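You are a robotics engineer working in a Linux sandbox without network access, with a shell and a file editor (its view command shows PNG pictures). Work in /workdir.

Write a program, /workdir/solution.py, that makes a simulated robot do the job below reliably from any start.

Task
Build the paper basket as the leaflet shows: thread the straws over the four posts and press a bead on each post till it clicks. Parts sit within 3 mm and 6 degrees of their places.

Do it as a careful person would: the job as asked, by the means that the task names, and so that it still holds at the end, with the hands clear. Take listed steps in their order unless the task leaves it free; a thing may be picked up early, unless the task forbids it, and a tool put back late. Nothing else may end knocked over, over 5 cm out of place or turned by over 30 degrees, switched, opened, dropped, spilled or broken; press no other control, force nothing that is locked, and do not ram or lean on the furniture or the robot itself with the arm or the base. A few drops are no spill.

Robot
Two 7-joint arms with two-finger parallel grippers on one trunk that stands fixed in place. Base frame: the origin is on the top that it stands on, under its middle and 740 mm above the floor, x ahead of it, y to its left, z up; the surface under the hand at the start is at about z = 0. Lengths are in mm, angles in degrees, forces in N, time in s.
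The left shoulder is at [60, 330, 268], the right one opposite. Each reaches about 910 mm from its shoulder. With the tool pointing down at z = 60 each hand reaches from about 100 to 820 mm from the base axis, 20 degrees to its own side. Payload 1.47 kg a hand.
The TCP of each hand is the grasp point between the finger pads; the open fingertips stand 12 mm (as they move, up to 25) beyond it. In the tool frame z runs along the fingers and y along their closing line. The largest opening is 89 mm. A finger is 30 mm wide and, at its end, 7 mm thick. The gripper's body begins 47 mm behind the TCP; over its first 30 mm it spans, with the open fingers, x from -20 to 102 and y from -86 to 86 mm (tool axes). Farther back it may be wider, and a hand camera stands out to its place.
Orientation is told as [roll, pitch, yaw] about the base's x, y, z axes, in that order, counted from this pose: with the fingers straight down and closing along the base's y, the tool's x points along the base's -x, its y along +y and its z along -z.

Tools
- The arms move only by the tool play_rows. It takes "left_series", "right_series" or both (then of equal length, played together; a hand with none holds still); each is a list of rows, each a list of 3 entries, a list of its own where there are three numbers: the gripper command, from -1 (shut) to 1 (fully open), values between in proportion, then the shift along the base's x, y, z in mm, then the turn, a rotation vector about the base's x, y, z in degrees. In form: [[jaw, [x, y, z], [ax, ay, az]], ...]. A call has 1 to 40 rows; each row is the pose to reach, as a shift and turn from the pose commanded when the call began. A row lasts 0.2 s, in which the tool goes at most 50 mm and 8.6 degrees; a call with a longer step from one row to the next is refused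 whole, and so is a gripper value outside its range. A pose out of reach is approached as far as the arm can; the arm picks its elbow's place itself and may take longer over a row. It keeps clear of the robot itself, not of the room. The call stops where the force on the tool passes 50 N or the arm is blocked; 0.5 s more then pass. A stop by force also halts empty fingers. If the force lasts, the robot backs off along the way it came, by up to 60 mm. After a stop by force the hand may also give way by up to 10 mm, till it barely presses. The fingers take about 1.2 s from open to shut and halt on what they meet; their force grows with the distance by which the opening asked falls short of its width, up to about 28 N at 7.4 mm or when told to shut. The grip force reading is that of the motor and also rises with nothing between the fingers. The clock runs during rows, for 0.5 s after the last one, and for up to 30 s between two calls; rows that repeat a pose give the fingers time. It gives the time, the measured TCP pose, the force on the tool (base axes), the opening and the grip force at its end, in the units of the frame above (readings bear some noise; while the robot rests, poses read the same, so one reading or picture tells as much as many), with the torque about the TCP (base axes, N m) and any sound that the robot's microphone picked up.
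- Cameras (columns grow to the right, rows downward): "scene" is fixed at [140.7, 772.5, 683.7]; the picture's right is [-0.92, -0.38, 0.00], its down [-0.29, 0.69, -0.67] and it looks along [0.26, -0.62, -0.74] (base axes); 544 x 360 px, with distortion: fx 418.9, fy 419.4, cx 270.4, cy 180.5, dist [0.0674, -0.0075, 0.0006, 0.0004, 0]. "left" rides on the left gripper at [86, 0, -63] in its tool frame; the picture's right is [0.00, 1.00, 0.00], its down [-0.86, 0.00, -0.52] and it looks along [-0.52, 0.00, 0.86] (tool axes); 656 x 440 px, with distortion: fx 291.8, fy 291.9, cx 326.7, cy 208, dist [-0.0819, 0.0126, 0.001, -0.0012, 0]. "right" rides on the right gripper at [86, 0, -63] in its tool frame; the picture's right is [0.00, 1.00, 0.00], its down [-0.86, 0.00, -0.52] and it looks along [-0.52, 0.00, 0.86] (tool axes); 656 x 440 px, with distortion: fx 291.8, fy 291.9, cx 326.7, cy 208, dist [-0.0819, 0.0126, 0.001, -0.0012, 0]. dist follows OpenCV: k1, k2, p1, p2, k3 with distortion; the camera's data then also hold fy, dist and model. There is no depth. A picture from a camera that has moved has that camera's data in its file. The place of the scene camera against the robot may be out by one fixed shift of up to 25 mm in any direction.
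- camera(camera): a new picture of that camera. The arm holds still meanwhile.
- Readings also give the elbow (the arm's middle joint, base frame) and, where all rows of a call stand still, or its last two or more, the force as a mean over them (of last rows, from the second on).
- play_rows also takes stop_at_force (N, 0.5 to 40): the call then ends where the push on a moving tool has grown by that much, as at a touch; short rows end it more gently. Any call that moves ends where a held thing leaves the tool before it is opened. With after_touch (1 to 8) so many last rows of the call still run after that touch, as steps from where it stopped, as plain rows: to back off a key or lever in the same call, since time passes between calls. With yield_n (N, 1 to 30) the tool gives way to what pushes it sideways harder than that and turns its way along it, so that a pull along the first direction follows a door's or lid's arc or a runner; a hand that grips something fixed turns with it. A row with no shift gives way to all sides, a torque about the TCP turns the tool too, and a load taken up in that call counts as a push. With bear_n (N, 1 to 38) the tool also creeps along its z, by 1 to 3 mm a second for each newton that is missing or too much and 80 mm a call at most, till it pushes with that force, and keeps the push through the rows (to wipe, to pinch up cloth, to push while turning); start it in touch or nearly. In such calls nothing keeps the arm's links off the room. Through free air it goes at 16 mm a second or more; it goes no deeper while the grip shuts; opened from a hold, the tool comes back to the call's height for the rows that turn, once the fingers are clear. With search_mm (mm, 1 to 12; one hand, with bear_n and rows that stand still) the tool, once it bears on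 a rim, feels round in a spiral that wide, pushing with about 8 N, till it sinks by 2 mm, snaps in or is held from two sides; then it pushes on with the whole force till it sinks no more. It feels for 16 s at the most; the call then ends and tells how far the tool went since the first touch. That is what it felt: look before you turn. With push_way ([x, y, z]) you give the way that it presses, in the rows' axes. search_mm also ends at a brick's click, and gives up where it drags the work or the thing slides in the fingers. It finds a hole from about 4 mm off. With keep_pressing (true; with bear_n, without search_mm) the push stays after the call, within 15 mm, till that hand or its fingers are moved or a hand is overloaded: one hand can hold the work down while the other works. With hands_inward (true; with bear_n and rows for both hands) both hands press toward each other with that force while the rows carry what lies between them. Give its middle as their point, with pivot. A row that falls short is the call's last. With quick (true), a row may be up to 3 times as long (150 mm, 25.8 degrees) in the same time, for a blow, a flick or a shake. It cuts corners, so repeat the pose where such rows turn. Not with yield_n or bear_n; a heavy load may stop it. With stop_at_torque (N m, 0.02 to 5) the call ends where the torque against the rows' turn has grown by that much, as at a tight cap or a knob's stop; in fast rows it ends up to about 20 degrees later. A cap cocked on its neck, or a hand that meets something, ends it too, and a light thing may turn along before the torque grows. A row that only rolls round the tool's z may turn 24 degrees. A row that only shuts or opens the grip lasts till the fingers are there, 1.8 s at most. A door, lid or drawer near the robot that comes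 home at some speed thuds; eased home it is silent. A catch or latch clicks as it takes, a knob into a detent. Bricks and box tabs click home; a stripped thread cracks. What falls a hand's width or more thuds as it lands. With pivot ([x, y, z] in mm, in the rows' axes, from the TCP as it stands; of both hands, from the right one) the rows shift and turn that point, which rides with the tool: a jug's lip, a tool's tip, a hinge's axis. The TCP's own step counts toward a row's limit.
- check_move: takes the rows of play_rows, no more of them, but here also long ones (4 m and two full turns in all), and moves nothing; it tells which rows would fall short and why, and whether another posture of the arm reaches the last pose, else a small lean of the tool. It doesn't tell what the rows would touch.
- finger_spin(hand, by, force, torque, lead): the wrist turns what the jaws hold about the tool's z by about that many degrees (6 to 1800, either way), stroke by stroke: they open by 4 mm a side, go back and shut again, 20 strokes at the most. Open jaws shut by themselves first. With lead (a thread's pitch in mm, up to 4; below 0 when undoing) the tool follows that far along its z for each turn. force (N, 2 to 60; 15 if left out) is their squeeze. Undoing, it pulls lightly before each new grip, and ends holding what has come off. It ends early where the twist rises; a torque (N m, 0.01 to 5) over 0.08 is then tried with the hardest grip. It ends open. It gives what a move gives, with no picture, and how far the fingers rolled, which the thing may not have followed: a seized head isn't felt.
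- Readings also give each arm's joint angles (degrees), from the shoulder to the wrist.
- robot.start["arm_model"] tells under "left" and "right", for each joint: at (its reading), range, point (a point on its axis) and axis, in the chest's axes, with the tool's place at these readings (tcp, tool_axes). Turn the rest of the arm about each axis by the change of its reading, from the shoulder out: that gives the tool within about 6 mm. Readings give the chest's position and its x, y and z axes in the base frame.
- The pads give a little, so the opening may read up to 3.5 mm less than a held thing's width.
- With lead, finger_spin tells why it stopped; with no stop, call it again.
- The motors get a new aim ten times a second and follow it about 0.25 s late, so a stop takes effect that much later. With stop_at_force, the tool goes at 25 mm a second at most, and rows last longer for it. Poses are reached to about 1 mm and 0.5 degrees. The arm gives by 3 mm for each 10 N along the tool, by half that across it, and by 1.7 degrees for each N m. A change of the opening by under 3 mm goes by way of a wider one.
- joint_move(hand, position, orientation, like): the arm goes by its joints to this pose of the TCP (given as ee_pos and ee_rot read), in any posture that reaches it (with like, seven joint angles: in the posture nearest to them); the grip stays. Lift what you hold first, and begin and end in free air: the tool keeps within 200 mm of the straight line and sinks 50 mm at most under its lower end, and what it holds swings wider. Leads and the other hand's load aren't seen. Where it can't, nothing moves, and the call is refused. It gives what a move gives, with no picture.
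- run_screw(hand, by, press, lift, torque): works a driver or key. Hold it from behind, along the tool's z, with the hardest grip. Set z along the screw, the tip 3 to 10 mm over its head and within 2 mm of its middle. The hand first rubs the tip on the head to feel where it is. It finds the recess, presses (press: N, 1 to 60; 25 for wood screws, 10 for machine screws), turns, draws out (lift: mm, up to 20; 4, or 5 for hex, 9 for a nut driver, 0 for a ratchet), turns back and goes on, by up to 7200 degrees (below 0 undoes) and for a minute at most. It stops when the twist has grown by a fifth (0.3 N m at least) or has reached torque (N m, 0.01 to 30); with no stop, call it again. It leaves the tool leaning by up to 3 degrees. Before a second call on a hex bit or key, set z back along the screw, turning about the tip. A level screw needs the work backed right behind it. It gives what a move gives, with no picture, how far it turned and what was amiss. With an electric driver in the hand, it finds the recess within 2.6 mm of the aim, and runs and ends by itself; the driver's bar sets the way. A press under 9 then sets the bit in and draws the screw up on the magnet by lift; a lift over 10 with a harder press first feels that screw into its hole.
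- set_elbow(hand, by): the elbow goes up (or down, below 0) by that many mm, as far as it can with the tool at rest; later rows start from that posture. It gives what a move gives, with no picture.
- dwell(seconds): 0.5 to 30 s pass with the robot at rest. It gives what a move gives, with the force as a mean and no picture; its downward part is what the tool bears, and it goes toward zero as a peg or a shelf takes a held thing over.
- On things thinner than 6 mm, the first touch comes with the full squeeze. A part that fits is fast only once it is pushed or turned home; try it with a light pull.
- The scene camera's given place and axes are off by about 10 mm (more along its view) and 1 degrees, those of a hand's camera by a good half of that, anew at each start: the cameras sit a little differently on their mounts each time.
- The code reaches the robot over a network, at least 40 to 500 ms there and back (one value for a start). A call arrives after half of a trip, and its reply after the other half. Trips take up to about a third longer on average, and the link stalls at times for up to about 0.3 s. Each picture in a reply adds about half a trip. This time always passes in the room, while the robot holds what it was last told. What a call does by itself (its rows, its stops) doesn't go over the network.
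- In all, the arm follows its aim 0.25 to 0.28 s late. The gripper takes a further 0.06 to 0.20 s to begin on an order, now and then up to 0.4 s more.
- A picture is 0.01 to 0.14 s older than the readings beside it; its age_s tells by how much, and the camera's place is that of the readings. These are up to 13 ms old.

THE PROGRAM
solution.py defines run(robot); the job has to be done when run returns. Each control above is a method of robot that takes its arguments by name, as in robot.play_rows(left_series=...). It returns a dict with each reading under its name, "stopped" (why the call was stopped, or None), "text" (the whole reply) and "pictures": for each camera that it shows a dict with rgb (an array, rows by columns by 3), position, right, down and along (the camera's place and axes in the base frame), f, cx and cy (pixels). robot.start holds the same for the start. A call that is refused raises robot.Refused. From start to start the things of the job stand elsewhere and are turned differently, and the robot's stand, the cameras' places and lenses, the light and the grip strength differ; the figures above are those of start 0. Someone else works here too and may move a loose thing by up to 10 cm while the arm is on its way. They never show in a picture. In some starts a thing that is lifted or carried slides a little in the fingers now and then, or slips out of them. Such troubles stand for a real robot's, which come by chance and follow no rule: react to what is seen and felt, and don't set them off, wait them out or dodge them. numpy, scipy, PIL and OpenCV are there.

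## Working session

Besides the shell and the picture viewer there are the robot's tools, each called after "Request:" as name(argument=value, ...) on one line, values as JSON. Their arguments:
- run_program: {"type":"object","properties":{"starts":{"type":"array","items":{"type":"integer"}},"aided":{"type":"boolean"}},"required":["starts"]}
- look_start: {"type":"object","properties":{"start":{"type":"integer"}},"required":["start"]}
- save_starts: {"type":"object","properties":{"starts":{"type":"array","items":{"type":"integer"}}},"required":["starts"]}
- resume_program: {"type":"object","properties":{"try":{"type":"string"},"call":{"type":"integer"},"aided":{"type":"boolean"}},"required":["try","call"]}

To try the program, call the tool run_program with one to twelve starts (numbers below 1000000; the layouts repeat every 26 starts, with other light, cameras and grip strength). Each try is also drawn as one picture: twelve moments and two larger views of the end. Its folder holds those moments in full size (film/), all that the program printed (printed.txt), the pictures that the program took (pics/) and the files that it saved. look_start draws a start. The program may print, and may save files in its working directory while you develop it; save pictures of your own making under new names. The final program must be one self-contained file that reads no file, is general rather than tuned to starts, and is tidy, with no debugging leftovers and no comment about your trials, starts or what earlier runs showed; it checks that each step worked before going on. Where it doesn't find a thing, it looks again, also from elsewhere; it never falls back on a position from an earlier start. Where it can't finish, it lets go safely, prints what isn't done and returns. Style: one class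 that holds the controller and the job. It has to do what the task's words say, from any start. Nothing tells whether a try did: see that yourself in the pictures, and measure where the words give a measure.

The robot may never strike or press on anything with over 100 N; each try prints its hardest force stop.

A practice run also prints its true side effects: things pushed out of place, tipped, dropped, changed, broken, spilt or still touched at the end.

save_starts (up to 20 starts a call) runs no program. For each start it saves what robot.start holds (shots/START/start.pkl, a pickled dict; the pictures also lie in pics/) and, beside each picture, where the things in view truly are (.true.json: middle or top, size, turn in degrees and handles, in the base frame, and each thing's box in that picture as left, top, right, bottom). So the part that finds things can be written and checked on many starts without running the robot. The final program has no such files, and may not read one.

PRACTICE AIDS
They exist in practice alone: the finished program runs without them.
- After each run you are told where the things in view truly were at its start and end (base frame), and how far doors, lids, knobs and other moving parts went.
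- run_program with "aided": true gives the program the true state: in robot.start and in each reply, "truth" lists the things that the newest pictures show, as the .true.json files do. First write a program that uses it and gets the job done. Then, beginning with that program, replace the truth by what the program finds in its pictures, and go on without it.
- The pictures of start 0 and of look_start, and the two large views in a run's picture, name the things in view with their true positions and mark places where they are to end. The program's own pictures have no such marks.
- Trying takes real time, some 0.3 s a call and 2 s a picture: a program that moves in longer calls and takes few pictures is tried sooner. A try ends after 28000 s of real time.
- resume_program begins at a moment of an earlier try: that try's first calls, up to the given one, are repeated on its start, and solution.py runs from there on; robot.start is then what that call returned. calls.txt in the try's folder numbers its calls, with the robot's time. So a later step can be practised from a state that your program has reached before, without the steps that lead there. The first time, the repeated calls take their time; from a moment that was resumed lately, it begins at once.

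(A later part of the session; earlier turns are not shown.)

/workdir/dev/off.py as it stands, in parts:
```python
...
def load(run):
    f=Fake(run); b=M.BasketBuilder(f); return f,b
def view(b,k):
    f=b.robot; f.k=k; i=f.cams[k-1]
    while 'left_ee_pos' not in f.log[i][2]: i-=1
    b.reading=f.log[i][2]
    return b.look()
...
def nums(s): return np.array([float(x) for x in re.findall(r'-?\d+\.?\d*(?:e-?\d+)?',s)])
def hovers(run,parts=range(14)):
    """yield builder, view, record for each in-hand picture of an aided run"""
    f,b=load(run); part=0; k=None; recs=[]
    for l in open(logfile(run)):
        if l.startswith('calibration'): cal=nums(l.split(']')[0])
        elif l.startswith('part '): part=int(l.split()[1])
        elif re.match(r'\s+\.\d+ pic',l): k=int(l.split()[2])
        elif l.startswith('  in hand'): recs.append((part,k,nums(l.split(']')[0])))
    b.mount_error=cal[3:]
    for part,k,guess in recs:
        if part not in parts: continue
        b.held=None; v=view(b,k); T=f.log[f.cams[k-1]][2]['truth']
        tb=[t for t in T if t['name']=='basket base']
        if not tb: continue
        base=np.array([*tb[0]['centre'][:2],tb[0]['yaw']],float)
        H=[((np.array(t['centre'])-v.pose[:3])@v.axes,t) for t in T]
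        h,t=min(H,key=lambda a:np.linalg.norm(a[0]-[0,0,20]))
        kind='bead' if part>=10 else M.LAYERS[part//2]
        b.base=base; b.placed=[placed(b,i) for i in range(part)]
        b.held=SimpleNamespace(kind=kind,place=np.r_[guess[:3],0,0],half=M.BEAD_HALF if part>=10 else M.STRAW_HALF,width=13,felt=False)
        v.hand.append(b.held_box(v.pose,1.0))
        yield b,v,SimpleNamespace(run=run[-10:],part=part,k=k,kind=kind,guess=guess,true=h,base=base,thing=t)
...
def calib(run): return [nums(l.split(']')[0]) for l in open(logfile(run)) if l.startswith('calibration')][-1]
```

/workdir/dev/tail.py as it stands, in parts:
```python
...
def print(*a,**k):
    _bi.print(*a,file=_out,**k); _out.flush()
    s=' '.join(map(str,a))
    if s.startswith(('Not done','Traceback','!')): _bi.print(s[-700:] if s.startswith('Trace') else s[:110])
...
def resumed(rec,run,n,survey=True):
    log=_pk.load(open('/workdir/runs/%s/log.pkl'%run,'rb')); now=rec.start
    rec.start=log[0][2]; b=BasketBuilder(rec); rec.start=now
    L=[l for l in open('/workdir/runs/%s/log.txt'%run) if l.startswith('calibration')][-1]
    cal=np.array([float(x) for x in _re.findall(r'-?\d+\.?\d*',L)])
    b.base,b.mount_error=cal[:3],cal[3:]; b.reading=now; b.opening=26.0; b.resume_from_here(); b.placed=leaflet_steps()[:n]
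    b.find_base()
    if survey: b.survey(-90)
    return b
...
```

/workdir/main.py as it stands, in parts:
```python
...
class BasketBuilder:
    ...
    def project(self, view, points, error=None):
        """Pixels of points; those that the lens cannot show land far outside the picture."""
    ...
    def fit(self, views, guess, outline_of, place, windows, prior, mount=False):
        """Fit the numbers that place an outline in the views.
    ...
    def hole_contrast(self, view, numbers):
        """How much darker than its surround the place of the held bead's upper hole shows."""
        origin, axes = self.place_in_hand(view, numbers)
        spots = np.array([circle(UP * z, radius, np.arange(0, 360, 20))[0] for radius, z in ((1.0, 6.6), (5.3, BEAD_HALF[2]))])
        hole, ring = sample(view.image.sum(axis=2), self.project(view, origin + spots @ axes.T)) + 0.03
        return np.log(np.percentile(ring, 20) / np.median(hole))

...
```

```bash
cd /workdir && for s in 13 14; do echo == $s; grep -h "^part\|  base True\|pressed\|^! " runs/017_start$s/log.txt | awk '/base True/{printf " (%s %s %s %s)", $3,$4,$5,$6; next}{printf "\n%s", substr($0,1,40)}' | tr -d '[]' | grep -v "^$" | cut -c1-170 | head -32; done; echo; n=$(grep -n "flipped" runs/017_start13/log.txt | head -1| cut -d: -f1); sed -n "$n,\$p" runs/017_start13/log.txt | grep "HELD\|in hand\|LAY\|take\|wooden\|pressed" | cut -c1-150
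```

```text
== 13
part 0 (353.5 243. -83.8 147/172) (353.5 242.7 -83.6 277/283)
  pressed True -0.2 (353.7 242.7 -83.5 358/369)
part 1 (353.1 242.5 -83.8 173/188) (353.7 242.7 -83.5 217/217)
  pressed True -0.0 (354. 242.7 -83.2 316/320)
part 2 (354.6 242.7 -83.1 123/170)
! part 2: the fingers missed a black par (354.3 242.5 -83.2 282/287) (354.4 242.8 -83.4 152/170) (354.4 242.7 -83.1 205/229)
  pressed True 0.3 (355.2 242.5 -83.4 293/310)
part 3 (354.6 242. -83.2 134/136) (354.8 242.4 -83.5 177/177)
  pressed True -0.8 (355.5 242.3 -83.2 273/279)
part 4 (355.7 242.3 -83.1 92/93) (355.4 242.4 -83.4 192/192)
  pressed True -0.1 (355.4 242.1 -83.5 322/333)
part 5 (355.3 242.3 -83.5 229/240)
  pressed True 0.1 (354.8 241.8 -83.8 315/326)
part 6 (355. 241.9 -83.7 209/228)
  pressed True 0.4 (355. 242. -83.7 292/302)
part 7 (354.8 241.2 -84. ) (355.4 241.8 -83.8 178/182)
  pressed True 0.1 (355.7 241.5 -83.7 266/287)
part 8 (355.9 242.1 -83.7 131/138)
! part 8: a part slipped out of the fing (356. 241.3 -83.7 244/245) (355.5 241.6 -83.8 142/147) (355.8 241.2 -83.8 201/203)
  pressed True -0.0 (356.1 240.9 -83.8 234/241)
part 9 (356.3 240.6 -83.8 91/91) (356.1 240.6 -83.8 134/135)
  pressed True -0.2 (356.8 240.8 -84. ) (356.8 240.8 -83.7 107/124)
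! flipped (250.0, 107.0, 8.0, 90)
! flipped (267.0, 107.0, 8.0, 90) (357.4 242.2 -84.4 97/116) (357.2 242.3 -84. )
! part 9: not mounted
! mount False False
! flipped 
! flipped (333.0, 135.0, 8.0, 90) (358.2 242.4 -84.2 80/84)
! part 9: not mounted
! mount False False
! flipped (364.0, 360.0, 8.0, 90)
! flipped  (357.9 242.6 -84.1 72/86)
== 14
part 0 (360.7 252.8 -84.3 225/243)
  pressed True -0.2 (360.4 252.8 -84.5 351/369)
part 1 (360.4 253. -84.4 233/236)
  pressed True -0.2 (361.4 252.6 -84.6 312/320)
part 2 (361.1 252.4 -84.5 201/231)
  pressed True -0.1 (361.5 251.6 -84.8 259/310)
part 3 (364.1 254.9 -84.9 142/187) (361.8 251.9 -84.9 194/209)
  pressed True -0.1 (361.6 251.4 -84.7 257/279)
part 4 (361.6 251.5 -84.7 192/198)
  pressed True 0.2 (361.8 250.4 -84.3 320/334)
part 5 (361.4 249.9 -84.4 269/297) (361.2 250.2 -84.4 174/201) (361.8 250.7 -84.3 200/201)
  pressed True 0.1 (362.4 250.9 -84.7 321/325)
part 6 (362.3 250.4 -84.7 200/230)
  pressed True -0.2 (362.7 249.7 -84.7 249/301)
part 7 (362.3 249. -84.8 151/197) (362.6 249.2 -84.9 213/215)
  pressed True -0.1 (362.9 248.9 -84.6 270/289)
part 8 (362.7 250.4 -84.7 156/159) (362.6 249.7 -84.7 192/206)
  pressed True 0.3 (364.3 250.2 -84.6 222/241)
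part 9 (364.6 250.6 -84.6 146/151)
  pressed True 0.1 (364.5 250.5 -84.7 184/199) (364.2 250. -84.8 135/143)
! flipped (222.0, 131.0, 8.0, 90)
! flipped (222.0, 125.0, 8.0, 180) (364.7 250. -84.9 82/86)
  pressed True -0.4
! mount True False
! let go False (420.0, 205.0, 70.0, 1
  pressed True -0.7
! tamp True False
! hard False
! after False (421.0, 204.0, 70.0, 18
! flipped (269.0, 150.0, 8.0, 90), (
! flipped (254.0, 152.0, 8.0, 90), ( (367. 248.9 -84.3 53/84)
! part 9: not mounted

  take bead [251.7 107.6   7.5] 0.0 grip [ 251.7  107.6   27.  -343.6    0.     0. ] shift 0 op 30.0 slant 0 cost 0.2
  LAY DOWN [ -0.9   0.   18.8 -90.    0. ] 16.4
      .257 pic 63 ['wooden bead [267. 107.   8.] y-93.0 t90']
  take bead [268.8 107.2   7.5] 0.0 grip [ 268.8  107.2   27.  -338.7    0.     0. ] shift 0 op 30.0 slant 0 cost 0.3
      .266 pic 66 ['HELD [ 1.5 -0.4 17.2] tilt 89']
  in hand [-0.4  0.  18.7  0.   0. ] None 24/24@-0
  LAY DOWN [-0.4  0.  18.7  0.   0. ] 18.6
      .273 pic 67 ['wooden bead [333. 133.   8.] y166.0 t90']
  take bead [332.7 130.8   7.5] 0.0 grip [332.7 130.8  27.  -99.    0.    0. ] shift 0 op 30.0 slant 0 cost 0.1
  LAY DOWN [ -0.3   0.   18.6 -90.    0. ] 16.9
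  take bead [335.1 132.6   7.5] 0.0 grip [ 335.1  132.6   27.  -113.9    0.     0. ] shift 0 op 30.0 slant 0 cost 0.7
  LAY DOWN [ -0.5   0.   19.9 -90.    0. ] 17.8
  take bead [333.  133.4   7.5] 0.0 grip [ 333.   133.4   27.  -114.     0.     0. ] shift 0 op 30.0 slant 0 cost 0.0
      .310 pic 75 ['HELD [ 1.4  0.4 15.3] tilt 89']
  in hand [-0.7  0.  19.2  0.   0. ] [ -2.7  -0.1  19.2 -90.    0. ] 24/24@0
  LAY DOWN [ -2.7  -0.1  19.2 -90.    0. ] 16.8
      .317 pic 76 ['wooden bead [362. 361.   8.] y-44.0 t180']
  take bead [362.  362.9   7.5] 0.0 grip [ 362.   362.9   27.  -264.2    0.     0. ] shift 0 op 30.0 slant 0 cost 0.0
  LAY DOWN [ -0.    0.   19.8 -90.    0. ] 16.6
  take bead [363.7 362.    7.5] 0.0 grip [ 363.7  362.    27.  -264.2    0.     0. ] shift 0 op 30.0 slant 0 cost 0.0
  LAY DOWN [ -0.7   0.   18.8 -90.    0. ] 16.7
  take bead [363.  363.2   7.5] 0.0 grip [ 363.   363.2   27.  -264.2    0.     0. ] shift 0 op 30.0 slant 0 cost 0.0
      .351 pic 84 ['HELD [ 1.4 -0.5 19.3] tilt 0']
  in hand [-0.7  0.  19.8  0.   0. ] None 24/24@-0
  LAY DOWN [-0.7  0.  19.8  0.   0. ] 16.8
      .358 pic 85 ['wooden bead [335. 352.   8.] y51.0 t0']
```

```bash
cd /workdir/dev && cat > t18.py <<'EOF'
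from off import *
tiles=[]
for run in sys.argv[1:]:
    f,b=load('/workdir/runs/'+run); b.mount_error=calib('/workdir/runs/'+run)[3:]; k=None
    for l in open('/workdir/runs/%s/log.txt'%run):
        if re.match(r'\s+\.\d+ pic',l): k=int(l.split()[2]); line=l
        elif l.startswith('  in hand') and '/2' in l:
            guess=nums(l.split(']')[0]); b.held=None; v=view(b,k); b.held=SimpleNamespace(place=guess,half=M.BEAD_HALF)
            n,good,total=b.fit([v],guess,b.bead_outline,b.place_in_hand,(24,12,5,3),lambda n:(n-guess)/[20,2,.01,.01,.01])
            con=np.array([b.hole_contrast(v,n+[0,0,0,p,0]) for p in (0,-45,-90)])
            print(run,k,re.findall(r'HELD[^\']*',line),n[:3],good,total,con)
            c=b.project(v,v.pose[:3]+v.axes@n[:3]).astype(int)
            im=(np.clip(v.image*0.9,0,1)**0.8*255).astype(np.uint8)[...,::-1]
            t=cv2.resize(im[c[1]-32:c[1]+32,c[0]-32:c[0]+32],None,fx=3,fy=3,interpolation=cv2.INTER_CUBIC)[::-1,::-1].copy()
            cv2.putText(t,'%d %.2f'%(k,con.max()),(5,18),0,0.6,(0,0,255),2); tiles.append(t)
while len(tiles)%6: tiles.append(tiles[0]*0)
cv2.imwrite('a.png',np.vstack([np.hstack(tiles[i:i+6]) for i in range(0,len(tiles),6)]))
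EOF
python3 t18.py 017_start13 017_start14; ls ../runs/017*/map*
```

```text
017_start13 66 ['HELD [ 1.5 -0.4 17.2] tilt 89'] [-0.98 -0.31 18.7 ] 24 24 [-0.89 -1.34 -1.11]
017_start13 75 ['HELD [ 1.4  0.4 15.3] tilt 89'] [-2.73 -0.13 19.2 ] 24 24 [-0.63 -1.13  0.59]
017_start13 84 ['HELD [ 1.4 -0.5 19.3] tilt 0'] [ 0.77 -0.14 19.8 ] 24 24 [ 0.1  -1.18 -0.88]
017_start14 46 ['HELD [ 0.5  0.3 20.1] tilt 180'] [-0.51  0.   20.8 ] 24 24 [ 1.1  -1.26 -0.74]
017_start14 56 ['HELD [ 3.3  0.4 18. ] tilt 90'] [ 2.13  0.02 19.1 ] 24 24 [-0.56 -1.05  0.77]
017_start14 65 ['HELD [ 1.4  0.3 21.4] tilt 0'] [ 1.1  -0.02 21.5 ] 24 24 [ 0.32 -1.05 -0.6 ]
../runs/017_start14/map_161.png
```

View /workdir/dev/a.png

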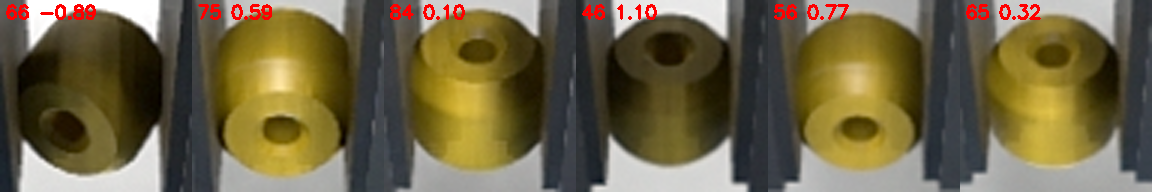

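View /workdir/runs/017_start14/map_161.png

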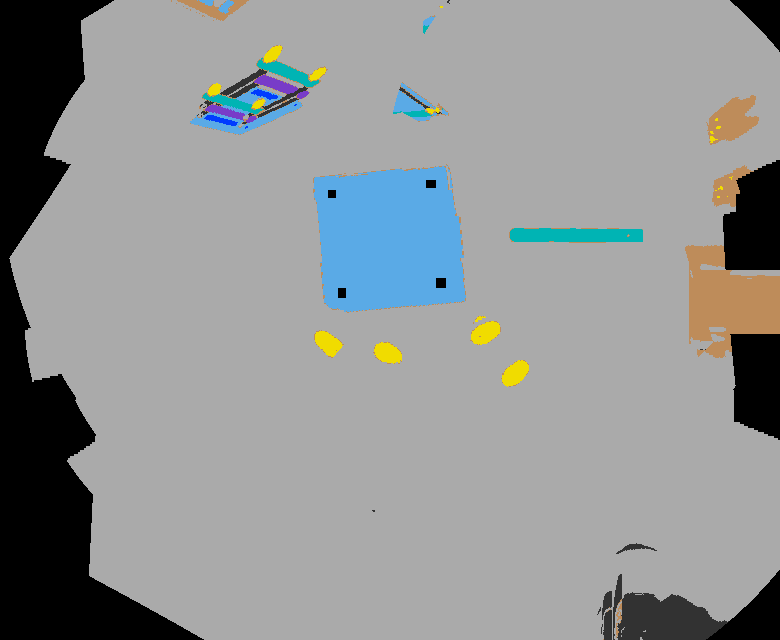

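```bash
cd /workdir && grep -n "\.16[01] " -B3 -A3 runs/017_start14/log.txt | cut -c1-170 | head -12; grep -n "fingers missed" -B5 -A3 runs/017_start13/log.txt | cut -c1-200
```

```text
220-  share 1.0
221-part 9
222-      .159 t297 [363.2, 60.3, 120.0] [-0.1, -0.4, 89.3] Fz -0.2 op 26.2 
223:      .160 pic 36 
224-  take teal [364.1  62.8   5.5] 89.8 grip [ 364.1   62.8   27.  -270.2    0.     0. ] shift 0 op 26.0 slant 0 cost 9.0
225:      .161 t303 [363.9, 62.6, 27.8] [0.0, -0.4, 89.4] Fz -0.4 op 26.2 force=4 
226-      .162 t304 [363.7, 62.7, 27.7] [0.0, -0.4, 89.4] Fz -0.6 op 12.9 
227-      .163 t306 [366.3, 63.1, 120.2] [0.0, -0.4, 89.4] Fz -0.8 op 12.9 
228-      .164 t308 [328.0, 250.7, 121.2] [0.1, -0.3, 94.9] Fz 0.5 op 12.9 
71-  base True [354.6 242.7 -83.1] 123/170 123/170
72-  take black [456.  338.4   5.5] 86.1 grip [456.  338.4  27.  -93.9   0.    0. ] shift 0 op 26.0 slant 0 cost 0.1
73-      .57 t117 [456.1, 338.2, 36.1] [-0.1, -0.2, -94.3] Fz 0.1 op 25.8 force=4 ['stopped in row 10 (left hand): touch']
74-      .58 t118 [456.0, 338.1, 36.1] [-0.1, -0.2, -94.3] Fz 0.5 op 25.8 
75-      .59 t119 [457.0, 338.0, 120.9] [0.0, -0.2, -94.4] Fz -0.6 op 25.8 
76:! part 2: the fingers missed a black part
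77-      .60 t120 [456.4, 338.3, 171.3] [0.0, -0.2, -94.3] Fz -0.8 op 25.8 
78-      .61 t122 [356.0, 241.7, 186.7] [0.1, 14.9, -106.1] Fz -0.2 op 25.8 
79-      .62 pic 16 ['black straw [439. 376.   6.] y-94.0 t0']
```

```bash
cd /workdir && wc -l main.py && sed -n 1,420p main.py
```

```text
1173 main.py
"""Build the straw basket with the left arm and its hand camera.

The camera's mount is calibrated on the basket's base.  Each part is then found, gripped upright
(parts close to the arm's column are first shifted outward with a leaning hand), measured in the
fingers together with the posts, and lowered by feel.  After any mishap the basket and the table are
looked over, a stray part is put right, and the step is begun anew.

Lengths are in mm, angles in degrees.  A pose of the hand is (x, y, z, yaw, lean, roll); a box is
(middle, axes, half sizes); a part's place in the hand is (x, y, z, pitch, yaw) in the tool's axes.
"""
from itertools import islice, product
from types import SimpleNamespace

import cv2
import numpy as np
from scipy import ndimage
from scipy.optimize import least_squares
from scipy.spatial.transform import Rotation

# The kit, and the leaflet's layers from the bottom up; the first runs from left to right.
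LAYERS = ("blue", "black", "purple", "black", "teal")
STRAW_HALF = np.array([64.0, 6.5, 5.5])
BEAD_HALF = np.array([8.5, 8.5, 7.5])
STRAW_ROUNDING, HOLE_RADIUS = 4.0, 2.6
PLATE_HALF, PLATE_TOP = 66.0, 8.0
POST_OFFSET, POST_RADIUS, POST_TOP = 50.0, 1.9, 77.0
POSTS = POST_OFFSET * np.array([(1, 1, 0), (-1, 1, 0), (-1, -1, 0), (1, -1, 0)])
LAYER_HEIGHT = 2 * STRAW_HALF[2]

# The robot.
COLUMN = np.array([60.0, 330.0])
TOOL_DOWN = np.diag([-1.0, 1.0, -1.0])
FULL_OPENING = 89.0
FINGER_REACH = 25.0
FINGER_HALF_WIDTH = 15.0
TIP_GAP = 2.0
WRIST_LENGTH = 170.0
UPRIGHT_RADIUS = 205.0
SAFE_Z, HIGH_Z = 120.0, 170.0
HOME, HOME_JOINTS = (330.0, 330.0, 300.0), (0, -45, 0, 140, 0, 85, 0)

# The table: the leaflets lean back from its far side, and another kit lies on the right.
LEAFLET_X, OTHER_KIT_Y = 430.0, -45.0
MAP_ORIGIN, MAP_SIZE, MAP_Z = np.array([-40.0, -140.0]), (640, 780), 6.0
SURVEY = ((290, 430, 220), (290, 90, 220))
UNKNOWN, TABLE, PLATE, OTHER = range(4)
LABEL = {"blue": 5, "black": 6, "purple": 7, "teal": 8, "bead": 9}
UP = np.array([0.0, 0.0, 1.0])


class Trouble(Exception):
    """A step did not work."""


def turn(yaw, lean=0.0, roll=0.0):
    return Rotation.from_euler("ZYX", [yaw, lean, roll], degrees=True).as_matrix()


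def heading(angle):
    return np.array([np.cos(np.radians(angle)), np.sin(np.radians(angle)), 0.0])


def wrap(angle, period=360.0):
    return (angle + period / 2) % period - period / 2


def polar(point):
    """Distance and bearing of a point from the left arm's column."""
    d = np.asarray(point)[:2] - COLUMN
    return np.hypot(*d), np.degrees(np.arctan2(d[1], d[0]))


def wound(yaw, point):
    """The same yaw, wound so that the wrist's last joint stays in its range at this point."""
    middle = polar(point)[1] - 180
    return middle + wrap(yaw - middle)


def hand_pose(point, yaw, lean=0.0, roll=0.0):
    return np.array([*point, wound(yaw, point), lean, roll])


def at_height(pose, z):
    return np.array([pose[0], pose[1], z, *pose[3:]])


def wrist(pose):
    return pose[:3] + turn(*pose[3:]) @ UP * WRIST_LENGTH


def twist(pose):
    """The hand's yaw, counted from the one at which the camera points to the column."""
    return wrap(pose[3] - polar(wrist(pose))[1] - 180)


def suits_arm(pose):
    """Whether the arm can take a pose without flipping its wrist, and keeps clear of the leaflets in it."""
    place = wrist(pose)
    radius, bearing = polar(place)
    outward = (pose[:3] - place) @ heading(bearing) / WRIST_LENGTH
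    return (radius >= UPRIGHT_RADIUS - 15 * pose[4:].any() and abs(twist(pose)) <= 165 and outward < 0.17
            and place[0] - place[2] < LEAFLET_X - 80)


def way_out(pose, slant):
    """The poses by which the hand leaves a place: a little up, then up and back toward where it leans."""
    near = at_height(pose, pose[2] + 20)
    far = at_height(pose, max(SAFE_Z, near[2] + 1))
    far[:3] += slant * (far[2] - near[2]) * np.tan(np.radians(pose[4])) * heading(pose[3])
    return near, far


def tool_axes(pose):
    return turn(*pose[3:]) @ TOOL_DOWN


def hand_boxes(pose, opening):
    """Boxes round the fingers, their linkage, the gripper's body and the camera."""
    gap = opening / 2
    tip = FINGER_REACH - 13 * (opening / FULL_OPENING) ** 3
    spans = [((-40, -55, -200), (40, 55, -77)), ((20, -18, -110), (104, 18, -47))]
    for side in (-1, 1):
        spans += [((-15, side * gap, tip - 24), (15, side * (gap + 7.5), tip)),
                  ((-16, side * gap, tip - 50), (16, side * (gap + 15), tip - 20)),
                  ((-20, side * (gap - 1), -77), (20, side * (gap + 42), tip - 48))]
    axes = tool_axes(pose)
    return [(pose[:3] + axes @ np.add(a, b) / 2, axes, np.abs(np.subtract(b, a)) / 2) for a, b in spans]


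def part_box(kind, middle, yaw):
    """The box of a part that lies flat on the table."""
    half = BEAD_HALF if kind == "bead" else STRAW_HALF
    return np.array([*middle[:2], half[2]]), turn(yaw), half


def box_yaw(box):
    return np.degrees(np.arctan2(box[1][1, 0], box[1][0, 0]))


def lowest(box):
    middle, axes, half = box
    return middle[2] - np.abs(axes[2]) @ half


def box_distance(points, box):
    """Signed distance of points from a box."""
    middle, axes, half = box
    d = np.abs((points - middle) @ axes) - half
    return np.linalg.norm(np.maximum(d, 0), axis=-1) + np.minimum(d.max(axis=-1), 0)


def hidden(points, eye, boxes, margin=1.5):
    """Which of the points the boxes hide from the eye."""
    result = np.zeros(len(points), bool)
    for middle, axes, half in boxes:
        start, ray = (eye - middle) @ axes, (points - eye) @ axes + 1e-9
        a, b = (-half - margin - start) / ray, (half + margin - start) / ray
        enter, leave = np.minimum(a, b).max(axis=1), np.maximum(a, b).min(axis=1)
        result |= (enter < leave) & (enter < 1) & (leave > 0)
    return result


def colour_labels(image):
    """A label for each pixel of a picture in which the table is (1, 1, 1)."""
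    hue, sat, value = cv2.split(cv2.cvtColor(cv2.GaussianBlur(image, (0, 0), 0.7), cv2.COLOR_RGB2HSV))
    labels = np.full(hue.shape, OTHER, np.uint8)
    labels[sat < 0.22] = TABLE
    labels[(hue > 42) & (hue < 66) & (sat > 0.3)] = LABEL["bead"]
    labels[(hue > 175) & (hue <= 200) & (sat > 0.4)] = LABEL["teal"]
    labels[(hue > 200) & (hue <= 226) & (sat > 0.33)] = PLATE
    labels[(hue > 200) & (hue <= 226) & (sat > 0.73)] = LABEL["blue"]
    labels[(hue > 226) & (hue < 265) & (sat > 0.3)] = LABEL["purple"]
    labels[(value < 0.33) & (value * sat < 0.08)] = LABEL["black"]
    return labels


def sample(image, pixels, mode=cv2.INTER_LINEAR):
    """The image's values at a two-dimensional array of pixels."""
    return cv2.remap(image, pixels.astype(np.float32), None, mode, borderMode=cv2.BORDER_REPLICATE)


def outline(*pieces, slack=1.0):
    """An array of points, each with its tangent, outward normal, colour step across the edge and slack."""
    return np.concatenate([np.stack(np.broadcast_arrays(*piece, slack), axis=1) for piece in pieces])


def circle(middle, radius, angles, step=(0, 0, 0)):
    a = np.radians(angles)
    out = np.stack([np.cos(a), np.sin(a), 0 * a], axis=1)
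    return middle + radius * out, np.cross(UP, out), out, step


def bead_edge(middle, eye, step):
    """The silhouette of an upright bead as the eye sees it, as a piece of an outline."""
    rims = outline(*[circle(middle + UP * z * s, radius, np.arange(0, 360, 10))
                     for radius, z in ((6.65, BEAD_HALF[2]), (8.35, 5.05)) for s in (-1, 1)])
    rays = (rims[:, 0] - eye) @ np.linalg.svd([middle - eye])[2].T
    hull = cv2.convexHull((1000 * rays[:, 1:] / rays[:, :1]).astype(np.float32), returnPoints=False).ravel()
    return rims[hull, 0], rims[hull, 1], rims[hull, 0] - middle, step


def straw_edges(middle, yaw, eye):
    """The two long pieces of the silhouette of a level straw."""
    along = heading(yaw)
    out = np.cross(along, middle - eye)
    out /= np.linalg.norm(out)
    corner = turn(yaw) @ (np.sign(out @ turn(yaw)) * (STRAW_HALF - STRAW_ROUNDING) * [0, 1, 1]) + STRAW_ROUNDING * out
    return [(middle + s * corner + np.linspace(-38, 38, 9)[:, None] * along, along, s * out, (0, 0, 0)) for s in (-1, 1)]


def leaflet_steps():
    """Kind, middle, yaw and half sizes of the parts in the base's axes, in the order of building."""
    steps = []
    for layer, kind in enumerate(LAYERS):
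        yaw, z = 90.0 * (layer % 2), PLATE_TOP + (layer + 0.5) * LAYER_HEIGHT
        steps += [(kind, side * POST_OFFSET * heading(yaw + 90) + z * UP, yaw, STRAW_HALF) for side in (1, -1)]
    z = PLATE_TOP + len(LAYERS) * LAYER_HEIGHT + BEAD_HALF[2]
    steps += [("bead", post + z * UP, 0.0, BEAD_HALF) for post in POSTS]
    return [SimpleNamespace(kind=kind, middle=middle, yaw=yaw, half=half) for kind, middle, yaw, half in steps]


def straws_in(cells):
    """Middle and yaw of each whole straw among the map cells of one colour."""
    found = []
    while len(cells) > 700:
        best = (0, None, None)
        for yaw in range(0, 180, 2):
            across = cells @ heading(yaw + 90)[:2]
            low = across.min()
            counts = np.convolve(np.bincount((across - low).astype(int), minlength=13), np.ones(13), "same")
            if counts.max() > best[0]:
                best = (counts.max(), yaw, low + counts.argmax() + 0.5)
        if best[0] < 700:
            break
        near = np.abs(cells @ heading(best[1] + 90)[:2] - best[2]) < 11
        band, cells = cells[near], cells[~near]
        axis = np.linalg.eigh(np.cov(band.T))[1][:, 1]
        low, high = np.percentile(band @ axis, [1, 99])
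        if 116 < high - low < 142 and len(band) > 8 * (high - low):
            middle = band.mean(axis=0)
            middle += axis * ((low + high) / 2 - middle @ axis)
            found.append((middle, np.degrees(np.arctan2(axis[1], axis[0]))))
    return found


class BasketBuilder:
    def __init__(self, robot):
        self.robot = robot
        self.reading = robot.start
        self.opening = FULL_OPENING
        self.aim = self.measured(self.reading["left_joint angles"][6] - 180 + polar(self.reading["left_ee_pos"])[1])
        self.aim_variance = 0.1
        picture, axes = robot.start["pictures"]["left"], tool_axes(self.aim)
        given = axes.T @ np.array([picture["right"], picture["down"], picture["along"]]).T
        self.mount_axes = Rotation.from_matrix(given).as_matrix()
        self.mount_place = axes.T @ (picture["position"] - self.aim[:3])
        self.mount_error = np.zeros(6)
        self.base = None
        self.placed = []
        self.way = SimpleNamespace(opening=26.0, slant=0)
        self.held = None
        self.clicked = False
        self.left_at = None
        self.bead_axis = None
        self.missed = []
        self.map = np.full(MAP_SIZE, UNKNOWN, np.uint8)
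        self.cells = np.stack(np.indices(MAP_SIZE), axis=-1) + MAP_ORIGIN

    # ------------------------------------------------------------------ moving

    def measured(self, yaw_near=None):
        roll, lean, yaw = self.reading["left_ee_rot"]
        yaw_near = self.aim[3] if yaw_near is None else yaw_near
        return np.array([*self.reading["left_ee_pos"], yaw_near + wrap(yaw - yaw_near), lean, roll])

    @staticmethod
    def path(start, goal, step):
        """Poses from start to goal on which the wrist swings round the arm's column."""
        first, last = (np.array([*polar(wrist(pose)), *pose[2:]]) for pose in (start, goal))

        def poses(count):
            for r, bearing, z, *angles in np.linspace(first, last, count + 1):
                place = COLUMN + (r * heading(bearing) - turn(*angles) @ UP * WRIST_LENGTH)[:2]
                yield np.array([*place, z, *angles])

        length = 8 * np.linalg.norm(np.diff([pose[:3] for pose in poses(8)], axis=0), axis=1).max()
        return list(poses(int(max(length / step, np.linalg.norm((last - first)[3:]) / 8)) + 1))[1:]

    def rows(self, poses):
        jaw, back = 2 * self.opening / FULL_OPENING - 1, turn(*self.aim[3:]).T
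        rows, last = [], np.zeros(3)
        for pose in poses:
            vector = Rotation.from_matrix(turn(*pose[3:]) @ back).as_rotvec(degrees=True)
            if np.linalg.norm(vector - last) > 180:
                vector *= 1 - 360 / np.linalg.norm(vector)
            rows.append([jaw, (pose[:3] - self.aim[:3]).tolist(), vector.tolist()])
            last = vector
        return rows

    def notice(self, reading):
        """Take in a reading: a bead may have clicked or sprung off, and a part may have left the fingers."""
        self.reading = reading
        heard = " ".join(line for line in reading["text"].splitlines() if line.startswith("heard"))
        self.clicked = (self.clicked or "snap" in heard) and "pop" not in heard
        if self.held and reading["left_opening"] < self.held.width - 5:
            self.resume_from_here()
            self.left_at = self.aim[:2]
            self.let_go()
            raise Trouble("a part slipped out of the fingers")

    def resume_from_here(self):
        self.aim = self.measured(wound(self.reading["left_ee_rot"][2], self.reading["left_ee_pos"]))
        self.aim_variance = 1.0

    def play(self, poses, **options):
        """Run through the poses; tells whether the hand got to the last one."""
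        for first in range(0, len(poses), 40):
            chunk = poses[first:first + 40]
            self.notice(self.robot.play_rows(left_series=self.rows(chunk), **options))
            if self.reading["stopped"] or "out of reach" in self.reading["text"]:
                self.resume_from_here()
                return False
            # Every landing has its own small error, so the commanded pose is estimated over many.
            noise = min(0.5 + np.linalg.norm(chunk[-1][:3] - self.aim[:3]) / 100, 1.5) ** 2
            gain = self.aim_variance / (self.aim_variance + noise)
            self.aim = chunk[-1].copy()
            self.aim[:3] += gain * (self.reading["left_ee_pos"] - self.aim[:3])
            self.aim_variance = self.aim_variance * (1 - gain) + 0.003
        return True

    def move(self, goal, step=45.0, rest=0, **options):
        return self.play(self.path(self.aim, goal, step) + [goal] * rest, **options)

    def feel_down(self, z, force, step=4.0):
        """Lower the hand to z; tells whether it got there without a touch."""
        return self.move(at_height(self.aim, z), step, stop_at_force=force)

    def route(self, start, goal):
        """Up, across above the posts, and down; a hand that swings round straightens, lest the wrist flip."""
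        stops = [start, at_height(start, max(start[2], SAFE_Z)), at_height(goal, max(goal[2], SAFE_Z)), goal]
        if twist(start) * twist(goal) < 0 and np.abs([*start[4:], *goal[4:]]).max() > 16:
            share = twist(start) / (twist(start) - twist(goal))
            first, last = (np.array([*polar(wrist(pose)), pose[2]]) for pose in stops[1:3])
            radius, bearing, z = first + share * (last - first)
            stops.insert(2, hand_pose((*(COLUMN + max(radius, 240) * heading(bearing)[:2]), z), bearing - 180))
        return [pose for a, b in zip(stops, stops[1:]) if np.abs(a - b).max() > 0.01 for pose in self.path(a, b, 45.0)]

    def travel(self, goal):
        """Go to a pose; if the arm's posture stands in the way, that is put in order first."""
        for _ in range(3):
            if self.play(self.route(self.aim, goal) + [goal]):
                return
            if not self.reading["stopped"]:
                self.reset_posture()
            elif "left the tool" not in self.reading["stopped"]:
                break
        raise Trouble("the hand could not get to where it was sent")

    def reset_posture(self):
        """High above the table, bring the elbow back over the column and the wrist to its usual side."""
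        self.move(at_height(self.aim, max(self.aim[2], HIGH_Z + 30)))
        self.play(self.route(self.aim, hand_pose(HOME, -180)))
        for shift in ((0, 0, 0), (40, 0, 120), (0, 120, 200)):
            try:
                self.reading = self.robot.joint_move(hand="left", position=np.add(HOME, shift).tolist(),
                                                     orientation=[0, 0, 180], like=list(HOME_JOINTS))
            except self.robot.Refused:
                continue
            self.resume_from_here()
            return

    def in_reach(self, way):
        near, far = way_out(way.pose, way.slant)
        poses = self.route(self.aim, far)
        poses = poses[::len(poses) // 30 + 1] + [far] + self.path(far, near, 45.0) + [way.pose]
        return "fall short" not in self.robot.check_move(left_series=self.rows(poses))["text"]

    def withdraw(self, slant=0):
        near, far = way_out(self.aim, slant)
        self.play(self.path(self.aim, near, 15.0) + self.path(near, far, 45.0))

    def grip(self, opening):
        self.opening = opening
        self.notice(self.robot.play_rows(left_series=self.rows([self.aim] * 2)))
        return self.reading["left_opening"]

    def let_go(self):
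        self.held = None
        self.grip(self.way.opening)
        self.withdraw(self.way.slant)

    def park_right_arm(self):
        shift = np.array([300.0, -300.0, 350.0]) - self.reading["right_ee_pos"]
        count = int(np.linalg.norm(shift) / 45) + 1
        self.reading = self.robot.play_rows(
            right_series=[[1, (shift * (i + 1) / count).tolist(), [0, 0, 0]] for i in range(count)])

    # ------------------------------------------------------------------ seeing

    def camera_pose(self, view, error=None):
        error = self.mount_error if error is None else error
        axes = view.axes @ self.mount_axes @ Rotation.from_rotvec(error[3:], degrees=True).as_matrix()
        return view.pose[:3] + view.axes @ (self.mount_place + error[:3]), axes

    def project(self, view, points, error=None):
        """Pixels of points; those that the lens cannot show land far outside the picture."""
        eye, axes = self.camera_pose(view, error)
        seen = (points - eye) @ axes
        x, y = (np.clip(seen[..., i] / np.maximum(seen[..., 2], 1e-3), -2, 2) for i in (0, 1))
        lens = view.lens
        k1, k2, p1, p2, k3 = lens["dist"]
        r = x * x + y * y
        gain = 1 + r * (k1 + r * (k2 + r * k3))
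        return np.stack([lens["cx"] + lens["f"] * (x * gain + 2 * p1 * x * y + p2 * (r + 2 * x * x)),
                         lens["cy"] + lens["fy"] * (y * gain + p1 * (r + 2 * y * y) + 2 * p2 * x * y)], axis=-1)

    @staticmethod
    def in_picture(view, pixels, margin=3):
        return ((pixels > margin) & (pixels < np.array(view.labels.shape[::-1]) - margin - 1)).all(axis=-1)
```

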